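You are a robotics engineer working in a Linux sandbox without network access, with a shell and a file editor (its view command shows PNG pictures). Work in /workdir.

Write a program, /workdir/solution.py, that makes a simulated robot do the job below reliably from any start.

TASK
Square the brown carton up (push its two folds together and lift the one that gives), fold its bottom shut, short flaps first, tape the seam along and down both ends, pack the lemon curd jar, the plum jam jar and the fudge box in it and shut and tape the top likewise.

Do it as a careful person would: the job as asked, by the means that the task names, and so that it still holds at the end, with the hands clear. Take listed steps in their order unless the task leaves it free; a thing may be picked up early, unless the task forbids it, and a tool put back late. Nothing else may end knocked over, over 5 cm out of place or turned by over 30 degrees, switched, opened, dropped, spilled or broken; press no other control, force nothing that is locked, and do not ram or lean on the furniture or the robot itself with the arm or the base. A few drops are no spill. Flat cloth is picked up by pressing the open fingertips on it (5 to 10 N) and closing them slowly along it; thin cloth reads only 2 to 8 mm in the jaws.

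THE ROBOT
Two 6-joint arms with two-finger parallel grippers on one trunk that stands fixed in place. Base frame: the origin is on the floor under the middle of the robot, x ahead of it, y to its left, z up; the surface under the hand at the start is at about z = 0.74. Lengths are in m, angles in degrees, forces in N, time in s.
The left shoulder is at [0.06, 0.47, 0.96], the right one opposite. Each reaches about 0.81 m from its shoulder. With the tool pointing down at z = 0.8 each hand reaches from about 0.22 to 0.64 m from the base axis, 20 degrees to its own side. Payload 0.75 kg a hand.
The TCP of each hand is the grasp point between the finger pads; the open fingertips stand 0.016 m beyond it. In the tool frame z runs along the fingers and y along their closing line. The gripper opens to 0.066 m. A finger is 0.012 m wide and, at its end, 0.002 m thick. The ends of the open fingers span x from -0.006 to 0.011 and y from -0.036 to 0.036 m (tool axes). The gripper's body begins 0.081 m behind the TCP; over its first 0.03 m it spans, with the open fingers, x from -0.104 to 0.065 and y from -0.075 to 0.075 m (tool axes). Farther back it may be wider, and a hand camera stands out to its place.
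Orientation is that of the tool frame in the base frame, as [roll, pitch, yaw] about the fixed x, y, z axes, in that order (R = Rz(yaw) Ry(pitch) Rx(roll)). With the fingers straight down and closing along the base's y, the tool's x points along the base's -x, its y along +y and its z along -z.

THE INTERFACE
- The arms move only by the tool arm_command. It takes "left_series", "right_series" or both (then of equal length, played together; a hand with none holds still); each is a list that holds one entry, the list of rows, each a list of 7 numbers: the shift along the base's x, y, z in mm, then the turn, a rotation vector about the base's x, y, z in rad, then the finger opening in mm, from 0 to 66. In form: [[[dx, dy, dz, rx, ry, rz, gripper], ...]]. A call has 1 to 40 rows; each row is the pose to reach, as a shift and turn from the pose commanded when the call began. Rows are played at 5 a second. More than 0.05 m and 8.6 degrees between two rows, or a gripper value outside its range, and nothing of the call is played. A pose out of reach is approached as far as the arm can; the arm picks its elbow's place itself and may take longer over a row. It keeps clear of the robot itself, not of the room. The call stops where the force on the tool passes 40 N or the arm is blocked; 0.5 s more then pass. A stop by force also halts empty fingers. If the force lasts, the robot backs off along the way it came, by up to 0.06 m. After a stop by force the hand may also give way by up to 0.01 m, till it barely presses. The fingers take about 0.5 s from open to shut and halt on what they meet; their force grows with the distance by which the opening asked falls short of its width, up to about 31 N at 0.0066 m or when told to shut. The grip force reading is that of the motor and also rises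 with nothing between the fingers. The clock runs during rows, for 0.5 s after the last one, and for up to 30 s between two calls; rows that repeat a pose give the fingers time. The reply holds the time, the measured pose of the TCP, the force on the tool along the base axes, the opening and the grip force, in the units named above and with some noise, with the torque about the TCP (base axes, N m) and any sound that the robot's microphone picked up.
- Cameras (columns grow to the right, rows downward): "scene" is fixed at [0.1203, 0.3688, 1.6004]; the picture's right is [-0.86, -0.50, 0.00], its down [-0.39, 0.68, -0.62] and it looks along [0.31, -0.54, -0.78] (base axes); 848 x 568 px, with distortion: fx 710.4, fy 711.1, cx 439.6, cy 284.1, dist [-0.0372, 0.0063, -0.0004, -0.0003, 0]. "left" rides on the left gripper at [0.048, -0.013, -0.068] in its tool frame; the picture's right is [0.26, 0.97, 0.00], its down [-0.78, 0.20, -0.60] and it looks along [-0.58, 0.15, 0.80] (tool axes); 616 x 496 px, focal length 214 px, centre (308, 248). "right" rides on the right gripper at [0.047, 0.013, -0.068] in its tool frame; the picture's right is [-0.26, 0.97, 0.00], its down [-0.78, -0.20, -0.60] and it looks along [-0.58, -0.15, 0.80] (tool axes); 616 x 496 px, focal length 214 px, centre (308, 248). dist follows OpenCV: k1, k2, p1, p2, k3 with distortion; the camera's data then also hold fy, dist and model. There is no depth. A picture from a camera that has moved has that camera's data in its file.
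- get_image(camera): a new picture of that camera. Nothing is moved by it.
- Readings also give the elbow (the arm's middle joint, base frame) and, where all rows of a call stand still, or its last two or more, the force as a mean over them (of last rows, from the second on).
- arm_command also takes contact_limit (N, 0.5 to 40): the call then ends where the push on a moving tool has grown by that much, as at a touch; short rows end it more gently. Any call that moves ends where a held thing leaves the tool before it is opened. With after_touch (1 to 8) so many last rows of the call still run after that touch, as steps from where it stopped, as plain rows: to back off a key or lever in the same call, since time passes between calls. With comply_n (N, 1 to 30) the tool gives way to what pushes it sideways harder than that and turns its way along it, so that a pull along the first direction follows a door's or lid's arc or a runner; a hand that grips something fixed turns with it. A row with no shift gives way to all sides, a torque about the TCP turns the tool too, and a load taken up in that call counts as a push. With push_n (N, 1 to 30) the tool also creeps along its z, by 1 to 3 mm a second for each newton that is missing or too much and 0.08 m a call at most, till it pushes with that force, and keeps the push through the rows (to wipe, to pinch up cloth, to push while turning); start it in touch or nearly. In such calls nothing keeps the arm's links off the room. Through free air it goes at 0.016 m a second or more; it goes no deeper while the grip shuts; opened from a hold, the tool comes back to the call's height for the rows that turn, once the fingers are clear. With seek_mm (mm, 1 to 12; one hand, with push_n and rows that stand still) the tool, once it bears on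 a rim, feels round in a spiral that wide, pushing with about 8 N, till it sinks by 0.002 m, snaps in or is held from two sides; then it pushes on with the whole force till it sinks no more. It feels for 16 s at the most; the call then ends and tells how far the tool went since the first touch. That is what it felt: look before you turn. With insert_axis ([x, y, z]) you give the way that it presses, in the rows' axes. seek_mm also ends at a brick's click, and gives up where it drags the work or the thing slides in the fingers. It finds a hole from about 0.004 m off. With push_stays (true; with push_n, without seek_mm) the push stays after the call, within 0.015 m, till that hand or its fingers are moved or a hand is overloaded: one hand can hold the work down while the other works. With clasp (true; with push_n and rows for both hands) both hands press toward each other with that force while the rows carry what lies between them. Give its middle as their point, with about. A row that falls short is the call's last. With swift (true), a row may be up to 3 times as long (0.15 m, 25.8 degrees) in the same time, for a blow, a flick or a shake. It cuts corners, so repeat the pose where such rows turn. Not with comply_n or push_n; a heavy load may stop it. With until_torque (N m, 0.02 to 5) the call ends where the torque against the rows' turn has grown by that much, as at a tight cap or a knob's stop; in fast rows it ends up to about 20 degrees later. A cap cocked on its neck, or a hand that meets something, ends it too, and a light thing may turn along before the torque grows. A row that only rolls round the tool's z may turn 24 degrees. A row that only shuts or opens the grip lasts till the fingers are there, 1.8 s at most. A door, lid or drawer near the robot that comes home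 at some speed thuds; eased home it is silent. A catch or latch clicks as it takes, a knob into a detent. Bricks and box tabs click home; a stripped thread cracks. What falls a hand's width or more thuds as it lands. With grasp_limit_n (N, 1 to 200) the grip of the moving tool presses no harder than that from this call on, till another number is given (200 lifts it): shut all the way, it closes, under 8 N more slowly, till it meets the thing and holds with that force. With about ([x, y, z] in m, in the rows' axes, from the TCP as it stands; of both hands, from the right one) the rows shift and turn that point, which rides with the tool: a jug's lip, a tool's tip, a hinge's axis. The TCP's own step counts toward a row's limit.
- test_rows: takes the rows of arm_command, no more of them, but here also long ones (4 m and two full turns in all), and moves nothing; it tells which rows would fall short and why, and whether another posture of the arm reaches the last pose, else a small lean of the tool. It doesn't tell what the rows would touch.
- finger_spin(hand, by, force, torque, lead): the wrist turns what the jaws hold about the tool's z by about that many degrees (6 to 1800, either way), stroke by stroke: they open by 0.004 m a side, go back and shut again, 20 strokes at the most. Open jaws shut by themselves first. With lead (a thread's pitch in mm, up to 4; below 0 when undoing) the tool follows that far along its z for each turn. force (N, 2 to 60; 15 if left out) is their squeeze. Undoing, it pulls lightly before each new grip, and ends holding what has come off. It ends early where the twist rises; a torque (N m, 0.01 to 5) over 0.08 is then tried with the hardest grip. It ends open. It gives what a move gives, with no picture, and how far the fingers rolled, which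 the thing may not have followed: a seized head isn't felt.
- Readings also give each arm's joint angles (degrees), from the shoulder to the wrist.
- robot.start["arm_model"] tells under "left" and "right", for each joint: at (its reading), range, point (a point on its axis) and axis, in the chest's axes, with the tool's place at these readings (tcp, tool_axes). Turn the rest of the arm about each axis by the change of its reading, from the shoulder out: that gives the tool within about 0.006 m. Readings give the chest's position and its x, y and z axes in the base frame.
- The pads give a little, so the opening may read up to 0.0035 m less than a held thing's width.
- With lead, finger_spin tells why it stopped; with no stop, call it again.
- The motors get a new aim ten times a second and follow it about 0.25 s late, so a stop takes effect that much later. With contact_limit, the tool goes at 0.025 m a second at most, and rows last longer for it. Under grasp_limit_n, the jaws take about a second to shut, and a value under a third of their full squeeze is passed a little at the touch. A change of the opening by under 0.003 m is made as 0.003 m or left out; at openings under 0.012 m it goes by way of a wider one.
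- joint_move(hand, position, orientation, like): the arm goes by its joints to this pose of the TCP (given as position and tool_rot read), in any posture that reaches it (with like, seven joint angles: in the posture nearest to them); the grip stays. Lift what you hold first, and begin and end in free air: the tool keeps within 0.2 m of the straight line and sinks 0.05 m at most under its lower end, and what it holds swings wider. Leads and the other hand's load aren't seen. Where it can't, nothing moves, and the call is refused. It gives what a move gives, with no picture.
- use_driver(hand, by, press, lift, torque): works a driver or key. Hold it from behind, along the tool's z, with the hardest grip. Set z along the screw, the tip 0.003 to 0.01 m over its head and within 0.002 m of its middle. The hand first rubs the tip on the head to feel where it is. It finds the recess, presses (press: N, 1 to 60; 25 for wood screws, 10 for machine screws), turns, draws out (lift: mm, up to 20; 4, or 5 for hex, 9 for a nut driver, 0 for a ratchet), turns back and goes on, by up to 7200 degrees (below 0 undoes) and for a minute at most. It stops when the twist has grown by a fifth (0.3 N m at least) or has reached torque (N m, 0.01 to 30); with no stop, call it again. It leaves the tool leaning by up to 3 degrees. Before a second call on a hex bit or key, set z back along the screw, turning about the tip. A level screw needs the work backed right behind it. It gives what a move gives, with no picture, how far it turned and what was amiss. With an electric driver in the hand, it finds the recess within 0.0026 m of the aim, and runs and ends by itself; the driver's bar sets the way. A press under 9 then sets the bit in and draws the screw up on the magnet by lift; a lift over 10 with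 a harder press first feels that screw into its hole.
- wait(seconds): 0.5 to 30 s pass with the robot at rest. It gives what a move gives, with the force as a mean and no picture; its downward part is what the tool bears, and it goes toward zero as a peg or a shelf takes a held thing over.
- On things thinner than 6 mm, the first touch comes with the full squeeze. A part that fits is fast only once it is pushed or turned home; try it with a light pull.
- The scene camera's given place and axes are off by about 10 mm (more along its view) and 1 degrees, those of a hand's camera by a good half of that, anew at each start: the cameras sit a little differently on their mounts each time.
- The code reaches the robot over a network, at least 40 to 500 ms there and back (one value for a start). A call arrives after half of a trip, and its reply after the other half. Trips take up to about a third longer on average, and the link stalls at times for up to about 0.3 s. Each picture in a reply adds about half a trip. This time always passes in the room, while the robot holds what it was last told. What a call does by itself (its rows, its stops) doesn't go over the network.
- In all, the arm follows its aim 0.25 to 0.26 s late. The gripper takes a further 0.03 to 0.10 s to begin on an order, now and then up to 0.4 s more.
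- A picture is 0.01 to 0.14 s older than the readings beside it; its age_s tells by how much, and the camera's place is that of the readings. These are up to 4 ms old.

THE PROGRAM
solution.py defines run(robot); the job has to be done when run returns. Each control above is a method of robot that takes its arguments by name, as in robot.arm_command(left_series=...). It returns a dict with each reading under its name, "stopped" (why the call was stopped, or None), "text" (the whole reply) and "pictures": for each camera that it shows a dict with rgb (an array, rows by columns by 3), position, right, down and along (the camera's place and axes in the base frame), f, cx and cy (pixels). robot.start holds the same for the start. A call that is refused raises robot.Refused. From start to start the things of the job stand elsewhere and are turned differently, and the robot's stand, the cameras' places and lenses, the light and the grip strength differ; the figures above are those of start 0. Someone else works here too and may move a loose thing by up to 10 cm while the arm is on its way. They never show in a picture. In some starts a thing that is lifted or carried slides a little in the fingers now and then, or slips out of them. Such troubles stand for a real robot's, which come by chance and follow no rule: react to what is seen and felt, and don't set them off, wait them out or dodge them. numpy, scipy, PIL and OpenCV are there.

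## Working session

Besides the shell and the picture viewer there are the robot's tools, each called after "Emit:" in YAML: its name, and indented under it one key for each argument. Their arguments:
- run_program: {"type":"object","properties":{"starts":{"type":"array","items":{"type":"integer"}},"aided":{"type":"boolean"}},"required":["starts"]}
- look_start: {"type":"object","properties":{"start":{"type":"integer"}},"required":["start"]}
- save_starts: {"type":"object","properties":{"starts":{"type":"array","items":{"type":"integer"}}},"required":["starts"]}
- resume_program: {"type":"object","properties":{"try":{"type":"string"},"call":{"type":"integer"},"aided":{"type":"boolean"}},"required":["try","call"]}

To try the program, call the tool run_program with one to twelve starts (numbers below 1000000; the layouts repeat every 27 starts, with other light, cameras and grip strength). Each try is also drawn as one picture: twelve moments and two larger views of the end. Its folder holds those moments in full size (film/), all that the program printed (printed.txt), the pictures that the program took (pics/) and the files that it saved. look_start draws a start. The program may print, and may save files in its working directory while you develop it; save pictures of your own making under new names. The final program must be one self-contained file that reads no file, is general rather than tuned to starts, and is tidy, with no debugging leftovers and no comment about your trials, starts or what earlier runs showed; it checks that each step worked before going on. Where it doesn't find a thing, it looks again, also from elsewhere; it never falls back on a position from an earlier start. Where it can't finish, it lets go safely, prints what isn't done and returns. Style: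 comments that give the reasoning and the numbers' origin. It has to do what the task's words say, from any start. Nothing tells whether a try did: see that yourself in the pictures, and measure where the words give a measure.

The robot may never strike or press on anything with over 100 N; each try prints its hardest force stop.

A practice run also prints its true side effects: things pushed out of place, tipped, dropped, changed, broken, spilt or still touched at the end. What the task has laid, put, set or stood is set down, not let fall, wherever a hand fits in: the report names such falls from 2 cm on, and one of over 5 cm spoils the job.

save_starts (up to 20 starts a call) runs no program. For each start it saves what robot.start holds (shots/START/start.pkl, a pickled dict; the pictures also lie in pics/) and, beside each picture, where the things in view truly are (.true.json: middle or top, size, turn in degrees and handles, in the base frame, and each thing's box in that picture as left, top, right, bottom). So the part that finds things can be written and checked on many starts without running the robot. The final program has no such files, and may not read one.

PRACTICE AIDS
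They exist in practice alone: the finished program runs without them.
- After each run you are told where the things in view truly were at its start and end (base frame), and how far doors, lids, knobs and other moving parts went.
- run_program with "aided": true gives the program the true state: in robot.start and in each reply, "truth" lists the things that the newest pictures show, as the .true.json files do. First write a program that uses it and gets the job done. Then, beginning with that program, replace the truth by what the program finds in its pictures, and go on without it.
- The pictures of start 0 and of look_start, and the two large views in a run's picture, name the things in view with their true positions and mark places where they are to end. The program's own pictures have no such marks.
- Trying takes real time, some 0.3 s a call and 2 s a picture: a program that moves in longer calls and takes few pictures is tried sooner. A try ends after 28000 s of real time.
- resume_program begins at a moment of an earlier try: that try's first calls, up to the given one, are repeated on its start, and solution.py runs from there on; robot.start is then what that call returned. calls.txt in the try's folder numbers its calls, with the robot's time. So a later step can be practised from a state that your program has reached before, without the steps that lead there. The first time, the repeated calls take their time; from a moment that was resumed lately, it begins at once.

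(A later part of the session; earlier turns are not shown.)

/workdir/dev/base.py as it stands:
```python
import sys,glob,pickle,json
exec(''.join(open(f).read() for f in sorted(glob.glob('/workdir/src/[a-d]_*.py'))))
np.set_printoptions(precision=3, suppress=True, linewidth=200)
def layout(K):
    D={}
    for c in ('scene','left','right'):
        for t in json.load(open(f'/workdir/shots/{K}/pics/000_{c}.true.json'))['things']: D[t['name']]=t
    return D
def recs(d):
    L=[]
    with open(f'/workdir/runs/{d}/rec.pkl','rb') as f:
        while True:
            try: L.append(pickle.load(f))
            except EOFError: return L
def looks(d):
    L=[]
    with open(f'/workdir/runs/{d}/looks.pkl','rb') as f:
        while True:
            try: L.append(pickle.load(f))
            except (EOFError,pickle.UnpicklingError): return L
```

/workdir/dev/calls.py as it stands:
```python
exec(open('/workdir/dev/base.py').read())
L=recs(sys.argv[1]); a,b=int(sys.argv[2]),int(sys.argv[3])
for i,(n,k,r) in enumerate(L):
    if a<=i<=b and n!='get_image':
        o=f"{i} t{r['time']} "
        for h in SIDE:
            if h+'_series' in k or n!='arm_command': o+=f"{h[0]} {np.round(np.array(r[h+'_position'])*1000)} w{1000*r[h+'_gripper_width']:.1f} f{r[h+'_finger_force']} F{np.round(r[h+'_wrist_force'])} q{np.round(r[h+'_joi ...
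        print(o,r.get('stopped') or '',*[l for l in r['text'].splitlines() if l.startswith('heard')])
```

```bash
cd /workdir && grep -E "est \[|roller error" runs/070_start11/out.txt | cut -c1-150 | sed 's/\.//g; s/  */ /g' | awk 'NR>4' ; grep -E "^ +(lemon|plum|fudge).*\[ *-?[0-9]+\. " runs/070_start{4,11}/out.txt | cut -c10-
```

```text
 roller error [ 8 -7 -5]
[212] [134, 0, 10, 0, 0] est [135 1 -6] true [133 2 -6] lean 11 box [ 1 -1] M 029 LF 18 q6 65
[213] [134, 0, 10, 0, 0] est [133 -2 -7] true [134 -0 -7] lean 12 box [ 1 -1] M 007 LF 17 q6 65
[214] [134, 0, 10, 0, 0] est [134 -1 3] true [135 -1 4] lean 12 box [ 1 -1] M 010 LF 18 q6 66
 roller error [ 1 -0 1]
[218] [131, -52, 10, 0, 0] est [134 -0 -50] true [131 1 -50] lean 12 box [ 1 -1] M 023 LF 17 q6 56
[219] [119, -52, 10, -4, 0] est [112 0 -50] true [123 1 -53] lean 12 box [ 0 -1] M -097 LF 17 q6 56
[220] [119, -40, 10, -4, 0] est [108 -4 -46] true [121 -4 -48] lean 12 box [ 0 -1] M -086 LF 18 q6 58 rip
[221] [119, -20, 10, -2, 0] est [109 3 -14] true [121 5 -16] lean 13 box [ 0 -1] M -019 LF 18 q6 62
[222] [119, 0, 10, -2, 0] est [108 3 4] true [119 3 2] lean 13 box [ 0 -1] M -014 LF 17 q6 65
[223] [119, 16, 10, -2, 0] est [102 4 19] true [103 6 16] lean 10 box [ 0 -1] M -002 LF 17 q6 67
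[224] [99, 18, 15, 0, 0] est [99 -1 14] true [101 1 13] lean 18 box [ 1 -1] M 025 LF 18 q6 58
[225] [97, 12, 15, 0, 4] est [98 -2 12] true [100 -1 12] lean 18 box [ 1 -0] M -028 LF 18 q6 57 rip
[226] [70, 12, 20, 0, 4] est [71 -3 10] true [73 1 12] lean 23 box [ 1 -0] M -004 LF 19 q6 52 rip
[227] [40, 12, 25, 0, 4] est [37 1 8] true [43 5 13] lean 28 box [ 1 -0] M -002 LF 18 q6 48 rip
 roller error [7 4 5]
[231] tape est [36 5 8] true [41 4 12] lean 27 box [0 0] M -008 LF 22 q6 48
[232] [10, 12, 32, 0, 4] est [5 0 5] true [11 1 12] lean 34 box [0 0] M 006 LF 23 q6 46
[233] [-20, 12, 40, 0, 4] est [-31 -0 3] true [-26 5 13] lean 40 box [0 0] M 037 LF 23 q6 50
 roller error [ 5 5 10]
[237] [-50, 12, 48, 0, 4] est [-54 1 4] true [-51 2 18] lean 47 box [0 0] M 045 LF 23 q6 55
[238] [-80, 12, 56, 0, 4] est [-80 -2 -0] true [-79 1 16] lean 54 box [0 0] M 052 LF 23 q6 63 snap
 roller error [ 2 3 16]
[242] [-100, 12, 58, 0, 3] est [-93 -1 7] true [-94 1 12] lean 58 box [0 0] M 027 LF 23 q6 66
[243] [-119, 0, 58, 0, 2] est [-113 1 3] true [-116 3 7] lean 60 box [0 0] M 026 LF 23 q6 69
[244] [-121, -8, 58, 0, 0] est [-112 -1 5] true [-115 1 8] lean 62 box [0 0] M 055 LF 24 q6 70
[245] [-121, -8, 58, 0, 0] est [-117 -1 -3] true [-119 2 2] lean 63 box [0 0] M 052 LF 23 q6 71
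[246] [-121, -8, 58, 0, 0] est [-119 0 -7] true [-123 2 -3] lean 62 box [0 0] M 054 LF 23 q6 71
[247] [-119, -14, 58, 2, 0] est [-114 4 -2] true [-118 8 2] lean 64 box [0 0] M 033 LF 23 q6 71 rip
[248] [-119, -28, 58, 2, 0] est [-114 8 -5] true [-118 9 2] lean 68 box [1 1] M -027 LF 23 q6 70
[249] [-119, -42, 58, 2, 0] est [-112 -3 -53] true [-122 -1 -50] lean 64 box [5 1] M 056 LF 22 q6 69 rip
[250] [-119, -55, 58, 2, 0] est [-112 -4 -57] true [-122 -3 -56] lean 64 box [5 1] M 050 LF 23 q6 69
[251] [-119, -55, 46, 1, 0] est [-116 1 -72] true [-123 -1 -72] lean 51 box [5 1] M 035 LF 22 q6 58
[252] [-119, -55, 40, 1, 0] est [-116 -3 -67] true [-122 -2 -70] lean 44 box [5 1] M 053 LF 22 q6 54
[253] [-119, -55, 35, 1, 0] est [-118 -5 -62] true [-124 -5 -67] lean 39 box [5 1] M 049 LF 23 q6 51 snap
[254] tape est [ -47 -197 131] true [ -52 -204 124] lean 33 box [5 1] M 019 LF 23 q6 74
[255] tape est [ -47 -197 130] true [ -53 -205 123] lean 32 box [5 1] M 022 LF -5 q6 74
[407] tape est [ 504 -285 141] true [ 495 -300 142] lean 72 box [3 4] M 010 LF 17 q6 76
[408] tape est [ 317 -255 34] true [ 308 -261 29] lean 12 box [3 4] M 019 LF 17 q6 31
[409] tape est [157 -94 35] true [149 -99 30] lean 13 box [3 5] M 020 LF 17 q6 30
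[410] tape est [155 3 18] true [151 2 13] lean 13 box [3 5] M 035 LF 18 q6 22
 roller error [-4 -1 -4]
[414] [134, 0, 10, 0, 0] est [142 9 10] true [141 7 10] lean 13 box [3 4] M 022 LF 17 q6 20
[415] [134, 0, 10, 0, 0] est [137 1 -4] true [138 -1 -4] lean 13 box [3 4] M 022 LF 16 q6 19
[416] [134, 0, 10, 0, 0] est [135 -0 -5] true [134 -1 -5] lean 13 box [3 4] M 030 LF 17 q6 19
[417] [134, 0, 10, 0, 0] est [135 -2 -3] true [136 -2 -3] lean 13 box [3 4] M 022 LF 17 q6 19
 roller error [-0 -1 0]
[421] [131, -52, 10, 0, 0] est [133 4 -34] true [132 6 -34] lean 14 box [3 4] M 005 LF 17 q6 18
[422] [131, -52, 10, 0, 0] est [132 2 -48] true [131 4 -47] lean 14 box [3 4] M 005 LF 17 q6 18
[423] [131, -52, 10, 0, 0] est [130 1 -50] true [130 3 -49] lean 14 box [3 4] M 004 LF 17 q6 19
[424] [119, -52, 10, -4, 0] est [115 -0 -54] true [120 5 -53] lean 12 box [3 4] M -101 LF 16 q6 20 rip
[425] [119, -40, 10, -4, 0] est [108 -6 -56] true [120 3 -57] lean 12 box [3 4] M -076 LF 17 q6 20
[426] [119, -20, 10, -2, 0] est [115 -5 -31] true [122 10 -33] lean 12 box [3 4] M -010 LF 17 q6 18
[427] [119, 0, 10, -2, 0] est [116 0 -4] true [120 14 -7] lean 11 box [3 4] M -013 LF 17 q6 19
[428] [119, 16, 10, -2, 0] est [106 3 16] true [110 17 12] lean 9 box [3 4] M 025 LF 17 q6 21
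[429] [99, 18, 15, 0, 0] est [100 5 27] true [105 21 26] lean 20 box [3 4] M 032 LF 17 q6 10
[430] [99, 18, 15, 0, 0] est [98 0 20] true [103 18 19] lean 19 box [3 4] M 026 LF 17 q6 10
[431] [97, 12, 15, 0, 4] est [96 -1 15] true [99 16 14] lean 19 box [3 4] M -000 LF 17 q6 9
[432] [70, 12, 20, 0, 4] est [75 1 14] true [81 17 14] lean 24 box [3 4] M -002 LF 17 q6 1
start4/out.txt:      fudge box [-59.  -3.  25.] 89 0
start4/out.txt:      lemon curd jar [ 357. -488.   32.] 28 0
start4/out.txt:      plum jam jar [ 312. -639.   32.] 43 0
start4/out.txt:      fudge box [-59.  -3.  25.] -89 0
start4/out.txt:      lemon curd jar [-2. 38. 36.] -60 0
start4/out.txt:      plum jam jar [ 311. -640.   32.] 43 0
start4/out.txt:      fudge box [-61.  -3.  25.] 90 0
start4/out.txt:      lemon curd jar [-2. 38. 36.] -60 0
start4/out.txt:      plum jam jar [ -5. -35.  37.] -35 5
start11/out.txt:      fudge box [-55.  -2.  25.] -89 0
start11/out.txt:      lemon curd jar [ 300. -649.   32.] -77 0
start11/out.txt:      plum jam jar [ 252. -551.   32.] -48 0
start11/out.txt:      fudge box [-55.  -2.  25.] -89 0
start11/out.txt:      lemon curd jar [-3. 35. 36.] 31 0
start11/out.txt:      plum jam jar [ 252. -551.   32.] -48 0
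start11/out.txt:      fudge box [-54.  -3.  25.] -90 0
start11/out.txt:      lemon curd jar [-3. 35. 36.] 31 0
start11/out.txt:      plum jam jar [ -2. -32.  36.] 45 0
```

```bash
cd /workdir && grep -E "grip \[|  gun \[" runs/070_start{4,11}/out.txt | cut -c10-; grep -E "est \[|roller error" runs/070_start4/out.txt | cut -c1-150 | sed 's/\.//g; s/  */ /g; s/box \[[^]]*\]//; s/LF [0-9-]* //' | grep -vE "\[134, 0|tape est|\[131"; python3 dev/calls.py 070_start11 400 404;python3 dev/calls.py 070_start11 197 201
```

```text
start4/out.txt:     gun [0.422, -0.48, 0.769] 17.0 0
start4/out.txt:     gun [0.422, -0.48, 0.769] 17.0 0
start4/out.txt:     grip [ 0.043 -0.015  0.034] [ -2.862 -48.946  -1.008]
start4/out.txt:     gun [0.424, -0.481, 0.769] 16.0 0
start4/out.txt:     gun [0.424, -0.481, 0.769] 16.0 0
start4/out.txt:     grip [ 0.047 -0.015  0.033] [ -1.99  -47.684  -1.191]
start4/out.txt:     gun [0.426, -0.48, 0.769] 17.0 0
start11/out.txt:     gun [0.549, -0.487, 0.769] -13.0 0
start11/out.txt:     gun [0.549, -0.487, 0.769] -13.0 0
start11/out.txt:     grip [ 0.042 -0.016  0.036] [  0.891 -50.344   1.862]
start11/out.txt:     gun [0.549, -0.486, 0.769] -12.0 0
start11/out.txt:     gun [0.549, -0.486, 0.769] -12.0 0
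start11/out.txt:     grip [ 0.051 -0.017  0.02 ] [ -3.11  -28.75   -0.011]
 roller error [7 6 1]
 roller error [-2 0 -1]
[207] [119, -52, 10, -4, 0] est [109 -2 -53] true [119 -4 -54] lean 10  M -089 q6 52
[208] [119, -40, 10, -4, 0] est [107 1 -39] true [120 -3 -41] lean 10  M -079 q6 54 rip
[209] [119, -20, 10, -2, 0] est [109 3 -24] true [122 2 -25] lean 11  M -009 q6 56
[210] [119, 0, 10, -2, 0] est [109 2 0] true [119 0 -0] lean 11  M -009 q6 60
[211] [119, 16, 10, -2, 0] est [104 3 19] true [104 3 18] lean 8  M 008 q6 63
[212] [99, 18, 15, 0, 0] est [99 -3 21] true [101 -3 21] lean 17  M 032 q6 54
[213] [97, 12, 15, 0, 4] est [98 -3 11] true [98 -4 11] lean 16  M 013 q6 52 rip
[214] [70, 12, 20, 0, 4] est [72 -2 11] true [72 -1 12] lean 22  M -005 q6 46 rip
[215] [40, 12, 25, 0, 4] est [38 -0 10] true [36 1 12] lean 26  M -007 q6 43 rip
 roller error [-2 1 2]
[220] [10, 12, 32, 0, 4] est [ 6 2 10] true [ 2 2 12] lean 32  M -013 q6 42 rip
[221] [-20, 12, 40, 0, 4] est [-29 -0 11] true [-35 0 12] lean 38  M 021 q6 47 rip
 roller error [-7 1 0]
[225] [-50, 12, 48, 0, 4] est [-52 0 12] true [-60 -1 12] lean 45  M 007 q6 53
[226] [-80, 12, 56, 0, 4] est [-75 -3 11] true [-82 -4 12] lean 54  M -021 q6 62 rip
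 roller error [-8 -1 1]
[230] [-100, 12, 58, 0, 3] est [-97 -1 12] true [-104 -1 12] lean 57  M -003 q6 66
[231] [-119, 0, 58, 0, 2] est [-119 -2 -2] true [-127 -3 -3] lean 57  M 052 q6 69
[232] [-121, -8, 58, 0, 0] est [-113 0 6] true [-122 -1 4] lean 59  M 053 q6 70
[233] [-121, -8, 58, 0, 0] est [-118 1 -1] true [-126 1 -3] lean 60  M 052 q6 70
[234] [-121, -8, 58, 0, 0] est [-121 2 -5] true [-131 1 -8] lean 59  M 056 q6 70
[235] [-119, -14, 58, 2, 0] est [-112 2 -6] true [-122 -2 -10] lean 60  M 033 q6 70 rip
[236] [-119, -28, 58, 2, 0] est [-112 6 -7] true [-122 -2 -11] lean 64  M 015 q6 69
[237] [-119, -42, 58, 2, 0] est [-113 6 -23] true [-122 -2 -15] lean 70  M -064 q6 69
[238] [-119, -55, 58, 2, 0] est [-100 -11 -74] true [-123 -12 -85] lean 60  M 049 q6 68 rip
[239] [-119, -55, 46, 1, 0] est [-100 -5 -78] true [-123 -4 -87] lean 47  M 010 q6 57
[240] [-119, -55, 40, 1, 0] est [-101 -4 -68] true [-125 -3 -76] lean 41  M 017 q6 52
[241] [-119, -55, 35, 1, 0] est [-103 -1 -60] true [-128 1 -67] lean 36  M 020 q6 49
[242] [-119, -55, 30, 1, 0] est [-108 1 -58] true [-132 3 -63] lean 30  M 022 q6 46
 roller error [3 4 2]
 roller error [-1 2 -0]
[410] [119, -52, 10, -4, 0] est [110 -3 -56] true [123 -2 -57] lean 11  M -091 q6 26 rip
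[411] [119, -40, 10, -4, 0] est [109 -6 -52] true [122 -6 -54] lean 11  M -073 q6 28
[412] [119, -20, 10, -2, 0] est [111 -1 -31] true [121 -1 -32] lean 11  M -013 q6 32
[413] [119, 0, 10, -2, 0] est [112 -1 -5] true [121 -0 -6] lean 11  M -013 q6 37
[414] [119, 16, 10, -2, 0] est [105 3 15] true [109 3 14] lean 9  M 005 q6 40
[415] [99, 18, 15, 0, 0] est [97 3 26] true [96 3 26] lean 17  M 026 q6 36
[416] [99, 18, 15, 0, 0] est [98 0 20] true [99 1 20] lean 17  M 022 q6 35
[417] [97, 12, 15, 0, 4] est [97 -2 14] true [97 -1 14] lean 17  M 022 q6 34 snap rip
[418] [70, 12, 20, 0, 4] est [72 1 14] true [71 2 14] lean 22  M -008 q6 32 rip
[419] [40, 12, 25, 0, 4] est [37 -1 15] true [32 1 13] lean 26  M 003 q6 35 rip
 roller error [-5 2 -1]
[424] [10, 12, 32, 0, 4] est [ 1 0 16] true [-6 -0 13] lean 30  M 030 q6 42
[425] [-20, 12, 40, 0, 4] est [-17 -4 16] true [-22 -4 14] lean 40  M 003 q6 51 rip
 roller error [-6 -0 -2]
[429] [-50, 12, 48, 0, 4] est [-48 -0 16] true [-56 -2 12] lean 47  M -018 q6 61 rip
[430] [-80, 12, 56, 0, 4] est [-79 0 16] true [-85 -1 13] lean 55  M -022 q6 70 rip
 roller error [-7 0 -3]
[434] [-100, 12, 58, 0, 3] est [-105 1 11] true [-112 0 11] lean 56  M 029 q6 74
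[435] [-119, 0, 58, 0, 2] est [-116 -0 2] true [-124 1 1] lean 56  M 053 q6 75
[436] [-121, -8, 58, 0, 0] est [-114 1 7] true [-120 1 7] lean 60  M 057 q6 76
[437] [-121, -8, 58, 0, 0] est [-117 0 -1] true [-123 2 -1] lean 60  M 050 q6 77
[438] [-121, -8, 58, 0, 0] est [-120 0 -6] true [-127 0 -6] lean 60  M 054 q6 77
[439] [-119, -14, 58, 2, 0] est [-113 1 -10] true [-122 1 -14] lean 60  M 066 q6 76 rip
[440] [-119, -28, 58, 2, 0] est [-111 0 -18] true [-123 0 -24] lean 60  M 071 q6 76 rip
[441] [-119, -42, 58, 2, 0] est [-111 -0 -37] true [-123 0 -44] lean 60  M 058 q6 76 rip
[442] [-119, -55, 58, 2, 0] est [-110 -1 -54] true [-122 -2 -61] lean 60  M 064 q6 75 snap rip
[443] [-119, -55, 46, 1, 0] est [-109 -0 -74] true [-122 -3 -80] lean 48  M 036 q6 65
[444] [-119, -55, 40, 1, 0] est [-108 -0 -64] true [-124 -1 -70] lean 41  M 038 q6 60
[445] [-119, -55, 35, 1, 0] est [-109 1 -56] true [-124 -0 -61] lean 37  M 030 q6 56
[446] [-119, -55, 30, 1, 0] est [-113 2 -56] true [-130 3 -60] lean 31  M 042 q6 50
400 t576.7 r [ 495. -492.  763.] w55.4 f0.0 F[1. 0. 2.] q[  -2   30    0  111   -7   26 -160]  
401 t577.4 r [ 495. -493.  763.] w55.4 f0.1 F[-3.  1.  1.] q[  -2   30    0  111   -7   26 -160]  
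402 t578.8 r [ 494. -493.  763.] w21.8 f33.4 F[-4.  0.  1.] q[  -2   30    0  111   -7   26 -160]  
403 t580.0 r [ 487. -490.  794.] w21.8 f32.7 F[  0.  -0. -10.] q[  -1   26    0  110   -6   34 -160]  
404 t582.2 r [ 499. -490. 1030.] w21.8 f33.1 F[ 2. -0. -8.] q[  -1    9    0   85   -3   76 -164]  
197 t292.4 r [ 494. -492.  797.] w56.1 f0.1 F[-3. -0.  3.] q[  -1   25    0  111   -8   31 -162]  
198 t293.1 r [ 494. -493.  797.] w56.1 f0.1 F[-6. -0. -0.] q[  -1   25    0  111   -8   32 -162]  
199 t294.3 r [ 496. -492.  766.] w56.1 f0.1 F[-1. -0.  3.] q[  -1   30    0  111   -9   27 -161]  
200 t295.7 r [ 497. -493.  765.] w22.0 f32.3 F[-5.  1.  2.] q[  -1   30    0  111   -9   27 -160]  
201 t297.4 r [ 488. -494.  796.] w21.8 f33.1 F[ 8.  0. -9.] q[  -1   25    0  111   -8   33 -162]  
```

```bash
cd /workdir && ls && ls src dev && wc -l src/* && cat src/a_head.py src/b_arms.py
```

```text
__pycache__
dev
pics
runs
shots
solution.py
src
start0
v
dev:
b.sh
base.py
calls.py
dry.py
e1.py
e10.py
e11.py
e12.py
e2.py
e3.py
e4.py
e5.py
e6.py
e7.py
e7_straddle.py
e8.py
e9.py
f1.py
fitk.py
g1.py
harness.py
last.sh
lib0.py
lk.py
mk.sh
mock.py
mockr.py
mont.py
plan.py
r.sh
see.sh
top.py
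tr
trace.py
truth_eyes.py
tt.py
viz.py
zoom.py

src:
a_head.py
b_arms.py
c_things.py
d_job.py
   81 src/a_head.py
  230 src/b_arms.py
   63 src/c_things.py
  746 src/d_job.py
 1120 total
"""Square up a flat carton, tape its bottom, pack three goods, and tape its top.

The order of work:
  1. The goods wait on the free table beyond the tape gun, so that both hands have room.
  2. The flat carton is slid to where both arms reach its folds, and squared up.
  3. It is stood bottom up; the bottom is shut, short flaps first, and taped.
  4. It is turned over and packed; the top is shut and taped, and the gun is put back.

Lengths are in m, angles in degrees, forces in N and finger openings in mm. A pose is
(position, rotation matrix). For the carton, u runs along its length and n = Z x u.
"""
import re

import cv2
import numpy as np
from scipy.spatial.transform import Rotation

X, Y, Z = np.eye(3)
TABLE = 0.74
SIDE = {"left": 1, "right": -1}


class Trouble(Exception):
    """A step did not work out. Whoever catches this looks again and retries, or gives up."""


# ---------------------------------------------------------------- geometry

def cosd(angle):
    return np.cos(np.radians(angle))


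def sind(angle):
    return np.sin(np.radians(angle))


def unit(v):
    return np.asarray(v, float) / np.linalg.norm(v)


def heading(yaw):
    return np.array([cosd(yaw), sind(yaw), 0.0])


def yaw_of(v):
    return np.degrees(np.arctan2(v[1], v[0]))


def wrap(angle, period=360):
    return (angle + period / 2) % period - period / 2


def level(p, z=0.0):
    return np.array([p[0], p[1], z])


def from_vector(v):
    return cv2.Rodrigues(np.array(v, float))[0]


def to_vector(R):
    return Rotation.from_matrix(R).as_rotvec()


def about(axis, angle):
    return from_vector(unit(axis) * np.radians(angle))


def frame(z, y):
    """The tool's rotation with the fingers along z and closing as near to y as they can."""
    z = unit(z)
    y = unit(y - z * (y @ z))
    return np.column_stack([np.cross(y, z), y, z])


def slanted(ahead, dip, camera_up):
    """Fingers side by side that point along `ahead` and dip below it by an angle."""
    z = ahead * cosd(dip) - Z * sind(dip)
    return frame(z, np.cross(ahead, Z) * (1 if camera_up else -1))


# ---------------------------------------------------------------- the arms

# The links, from robot.start["arm_model"]. The third joint does not exist on these arms.
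UPPER_ARM, FOREARM, HAND = np.array([0.06, 0, 0.3]), 0.3, 0.1997
LOW = np.array([-175, -104, -1, 2, -175, -105, -175])
HIGH = np.array([175, 70, 1, 178, 175, 126, 175])
# Joint stiffness in N m/rad, from how far the readings trail the command under known loads.
STIFFNESS = np.array([68, 140, 1, 250, 40, 55, 5.0])
# Points on the fingertips' ends, in tool axes: their middle, their rubber pad, and their edge
# on the side away from the camera, which is slippery.
TIP, PAD, EDGE = np.array([[0.0025, 0, 0.016], [0, 0, 0.016], [-0.006, 0, 0.016]])
# The pads' ends grip card only while the fingers lean between -12 and 20 degrees off its normal.
GRIPPING = 6


def shoulder(hand):
    return np.array([0.06, 0.47 * SIDE[hand], 0.96])


def forward(hand, q):
    mirror = -SIDE[hand]
    waist = about(Z, mirror * q[0])
    forearm = waist @ about(Y, q[1] + q[3])
    R = forearm @ about(Z, mirror * q[4]) @ about(Y, q[5]) @ about(Z, mirror * q[6])
    elbow = shoulder(hand) + waist @ about(Y, q[1]) @ UPPER_ARM
    return elbow + FOREARM * forearm[:, 2] + HAND * R[:, 2], R


def inverse(hand, p, R):
    """The joint angles for a pose, with the elbow up and the wrist bent forward."""
    w = p - HAND * R[:, 2] - shoulder(hand)
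    upper = np.linalg.norm(UPPER_ARM)
    bend = (w @ w - upper ** 2 - FOREARM ** 2) / (2 * upper * FOREARM)
    if abs(bend) > 1:
        raise Trouble(f"the {hand} hand cannot reach {np.round(p, 2)}")
    elbow, offset = np.degrees(np.arccos(bend)), yaw_of(UPPER_ARM[[2, 0]])
    lift = (yaw_of([w[2], np.hypot(w[0], w[1])]) - offset
            - yaw_of([upper + FOREARM * bend, FOREARM * sind(elbow)]))
    W = (about(Z, yaw_of(w)) @ about(Y, lift + elbow + offset)).T @ R
    mirror = -SIDE[hand]
    return np.array([mirror * yaw_of(w), lift, 0, elbow + offset, mirror * yaw_of(W[:, 2]),
                     np.degrees(np.arccos(np.clip(W[2, 2], -1, 1))),
                     mirror * yaw_of([-W[2, 0], W[2, 1]])])


def comfort(hand, *poses):
    """The least margin of these poses, up to 30: in degrees from the joints' limits and from
    the straight wrist, where the arm stalls, and in steps of 2 mm from the arm's full stretch
    (0.606 m from shoulder to wrist). A margin of 10 is enough to work with."""
    margins = [30]
    for p, R, *_ in poses:
        margins.append((0.605 - np.linalg.norm(p - HAND * R[:, 2] - shoulder(hand))) / 0.002)
        if margins[-1] > 0:
            q = inverse(hand, p, R)
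            margins += [q[5] - 8, *np.delete(np.minimum(q - LOW, HIGH - q), 2)]
    return min(margins)


def loaded(hand, p, R, force, moment=(0, 0, 0)):
    """The pose to command so that the soft joints push with this force when the tool is at p."""
    q = inverse(hand, p, R)
    give = np.zeros(7)
    for joint in (0, 1, 3, 4, 5, 6):
        p1, R1 = forward(hand, q + 0.01 * np.eye(7)[joint])
        torque = ((p1 - p) @ force + to_vector(R1 @ R.T) @ moment) / np.radians(0.01)
        give[joint] = np.degrees(torque / STIFFNESS[joint])
    return forward(hand, q + give)


def touching(hand, point, R, tip, force=(0, 0, 0)):
    """The pose that puts a point of the fingers on `point`, pushing with a force."""
    return loaded(hand, point - R @ tip, R, np.array(force, float))


def raised(pose, height):
    return pose[0] + height * Z, pose[1]


def swung(hand, pose, yaw):
    """The pose turned with the arm's waist, until the arm points at this yaw."""
    turn = about(Z, yaw - yaw_of(pose[0] - HAND * pose[1][:, 2] - shoulder(hand)))
    return shoulder(hand) + turn @ (pose[0] - shoulder(hand)), turn @ pose[1]


def together(steps):
    """A list of {hand: pose} as {hand: list of poses}."""
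    return {hand: [step[hand] for step in steps] for hand in steps[0]}


class Arms:
    """Moves the hands to poses in the room.

    The hands truly lie some millimetres and degrees from where they are read. `error` holds
    that difference as the pictures last showed it, and every command makes up for it.
    """

    def __init__(self, robot):
        self.robot = robot
        self.reading = robot.start
        self.command = {hand: self.read(hand) for hand in SIDE}
        self.opening = {hand: min(66, self.width(hand)) for hand in SIDE}
        self.error = {hand: (np.zeros(3), np.eye(3)) for hand in SIDE}
        self.holding = dict.fromkeys(SIDE, 0)    # the force that each hand was told to grip with
        self.sounds = []

    def read(self, hand):
        angles = self.reading[hand + "_tool_rot"]
        return (np.array(self.reading[hand + "_position"], float),
                Rotation.from_euler("xyz", angles, degrees=True).as_matrix())

    def width(self, hand):
        return 1000 * self.reading[hand + "_gripper_width"]

    def in_room(self, hand, pose):
        shift, turn = self.error[hand]
        return pose[0] + shift, turn @ pose[1]

    def as_read(self, hand, pose):
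        shift, turn = self.error[hand]
        return pose[0] - shift, turn.T @ pose[1]

    def correct(self, hand, miss):
        """Takes note that the hand truly is this far from where it was reckoned to be."""
        shift, turn = self.error[hand]
        self.error[hand] = shift + miss, turn

    def pose(self, hand):
        """Where the hand has got to."""
        return self.in_room(hand, self.read(hand))

    def point(self, hand, tip):
        """Where a point of the hand, given in tool axes, has got to."""
        p, R = self.pose(hand)
        return p + R @ tip

    def aim(self, hand):
        """Where the hand was last told to go."""
        return self.in_room(hand, self.command[hand])

    def go(self, speed=0.2, turn=40, hold=0, **ways):
        """Moves the named hands in straight lines through poses, which may have the finger
        opening as a third entry. `hold` repeats the last row, to give the fingers time."""
        ways = {hand: way if isinstance(way, list) else [way] for hand, way in ways.items()}
        rows = {hand: [(*self.command[hand], self.opening[hand])] for hand in ways}
        for i in range(max(map(len, ways.values()))):
            legs = {}
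            for hand, way in ways.items():
                goal, (p0, R0, opening) = way[min(i, len(way) - 1)], rows[hand][-1]
                p1, R1 = self.as_read(hand, goal)
                legs[hand] = p0, R0, p1 - p0, to_vector(R1 @ R0.T), (*goal, opening)[2]
            seconds = max(max(np.linalg.norm(leg[2]) / speed,
                              np.degrees(np.linalg.norm(leg[3])) / turn) for leg in legs.values())
            count = max(1, int(np.ceil(5 * seconds - 1e-6)))
            for hand, (p0, R0, shift, spin, opening) in legs.items():
                rows[hand] += [(p0 + f * shift, from_vector(f * spin) @ R0, opening)
                               for f in np.arange(1, count + 1) / count]
        rows = {hand: way[1:] + way[-1:] * hold for hand, way in rows.items()}
        for first in range(0, max(map(len, rows.values())), 40):
            self.play({hand: way[first:first + 40] for hand, way in rows.items()})

    def play(self, rows, **series):
        for hand, way in rows.items():
            p0, R0 = self.command[hand]
            series[hand + "_series"] = [[np.r_[1000 * (p - p0), to_vector(R @ R0.T), opening].tolist()
                                         for p, R, opening in way]]
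        try:
            self.reading = self.robot.arm_command(**series)
        except self.robot.Refused as refusal:
            raise Trouble(f"a move was refused: {refusal}")
        for hand, way in rows.items():
            self.command[hand], self.opening[hand] = way[-1][:2], way[-1][2]
        text = self.reading["text"]
        for line in text.splitlines():
            if line.startswith("heard:"):
                self.sounds += line[6:].replace(",", " ").split()
        stop = self.reading["stopped"]
        if stop or "out of reach" in text:
            # The robot then takes the measured poses as the commanded ones.
            self.command = {hand: self.read(hand) for hand in SIDE}
            if not stop or "left the tool" not in stop or any(self.holding.values()):
                raise Trouble(stop or "a pose was out of reach")
            # Only a flap has got away from between the fingers, as it should.
            done = int(re.search(r"row (\d+)", stop)[1])
            self.play({hand: way[done:] or way[-1:] for hand, way in rows.items()})

    def swing(self, **goals):
        """Moves through free air joint by joint, which keeps clear of the straight wrist and
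        of the joints' limits. The tool never dips below the lower end of its way."""
        ends = {hand: (inverse(hand, *self.aim(hand)), inverse(hand, *goal[:2]))
                for hand, goal in goals.items()}
        count = int(max(np.abs(q1 - q0).max() for q0, q1 in ends.values()) / 12) + 1
        ways = {}
        for hand, (q0, q1) in ends.items():
            floor = min(self.aim(hand)[0][2], goals[hand][0][2])
            poses = [forward(hand, q0 + (q1 - q0) * (i + 1) / count) for i in range(count)]
            ways[hand] = [(level(p, max(p[2], floor)), R, *goals[hand][2:]) for p, R in poses]
        self.go(speed=0.245, turn=42.5, **ways)

    def settle(self, rounds=2, **goals):
        """Takes out what friction and weight leave between the command and the hand."""
        for _ in range(rounds):
            miss = {hand: goal[0] - self.pose(hand)[0] for hand, goal in goals.items()}
            if max(np.linalg.norm(m) for m in miss.values()) < 0.002:
                break
            self.go(speed=0.05, **{hand: (self.aim(hand)[0] + miss[hand], *goal[1:])
                                   for hand, goal in goals.items()})

    def shift(self, speed=0.15, **shifts):
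        self.go(speed, **{hand: (self.aim(hand)[0] + shift, self.aim(hand)[1])
                          for hand, shift in shifts.items()})

    def rise(self, height, hands=SIDE):
        """Lifts the hands that are below this height straight up to it."""
        gaps = {hand: height - self.aim(hand)[0][2] for hand in hands}
        shifts = {hand: gap * Z for hand, gap in gaps.items() if gap > 0.005}
        if shifts:
            self.shift(**shifts)

    def grip(self, hand, force=200):
        """Shuts the fingers, with no more than this force."""
        self.play({hand: [(*self.command[hand], 0)] * 3}, grasp_limit_n=force)
        self.holding[hand] = force

    def release(self, hand, opening=66):
        force, self.holding[hand] = self.holding[hand], 0
        self.play({hand: [(*self.command[hand], opening)] * 3})
        if 0 < force < 200:    # the limit is lifted only once the fingers are off the thing
            self.play({hand: [(*self.command[hand], opening)]}, grasp_limit_n=200)
```

```bash
cd /workdir && cat src/c_things.py
```

```text
# ---------------------------------------------------------------- the things

# The carton, from hinge to hinge, and the height of its upper long hinges when it stands on its
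# top flaps or on its taped bottom. The short flaps hinge one thickness of card lower.
LENGTH, WIDTH, WALL, FLAP, CARD = 0.21, 0.15, 0.096, 0.075, 0.0035
BOTTOM_UP, UPRIGHT = 0.9125, 0.837
SHORT_MOMENT, LONG_MOMENT = 0.14, 0.22    # N m to fold a flap, from the wrists' readings
# Each good's place in the carton for the TCP, along and across, and how far the tool is tipped.
PACKING = {"fudge box": (-0.046, 0, 26), "lemon curd jar": (-0.006, 0.034, 0),
           "plum jam jar": (-0.006, -0.034, 0)}
FUDGE_GRIP = 10    # N: the card box bears about 25 N, less than the fingers' full squeeze
# The gun's axes: x from handle to roller, z up as it lies on the table, from its middle.
GUN_GRIP, ROLLER = np.array([-0.05, -0.0174, -0.004]), np.array([0.141, -0.05, 0])
GUN_WEIGHT, PAD_STIFFNESS = 5, 14    # N, and N m/rad with which the pads resist its twisting


class Thing:
    """A rigid thing: where its middle is and how it is turned."""

    def __init__(self, centre, axes, size=(0, 0, 0)):
        self.size = np.array(size, float)
        self.move_to(centre, axes)

    def move_to(self, centre, axes):
        """`axes` is a rotation matrix, or the yaw of a thing that is level."""
        self.centre = np.array(centre, float)
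        self.axes = about(Z, axes) if np.isscalar(axes) else axes
        self.yaw = yaw_of(self.axes[:, 0])
        self.u, self.n = heading(self.yaw), heading(self.yaw + 90)

    def carry(self, before, pose):
        """Where a pose goes when it rides along from the thing `before` to this one."""
        turn = self.axes @ before.axes.T
        return self.centre + turn @ (pose[0] - before.centre), turn @ pose[1]


class Good(Thing):
    @property
    def round(self):
        return self.size[0] == self.size[1]

    @property
    def width(self):
        return self.size[1]

    @property
    def top(self):
        return self.centre[2] + self.size[2] / 2

    def closing_yaws(self):
        return range(0, 360, 15) if self.round else (self.yaw + 90, self.yaw - 90)

    def turn_from(self, other):
        return 0 if self.round else wrap(self.yaw - other.yaw, 180)


class Carton(Thing):
    def distance(self, place):
        """How far a place on the table is from the flat blank."""
        local = self.axes.T @ (level(place) - level(self.centre)) - WIDTH / 2 * X
        return np.linalg.norm(np.maximum(np.abs(local) - ((LENGTH + WIDTH) / 2, WALL / 2 + FLAP, 0), 0))
```

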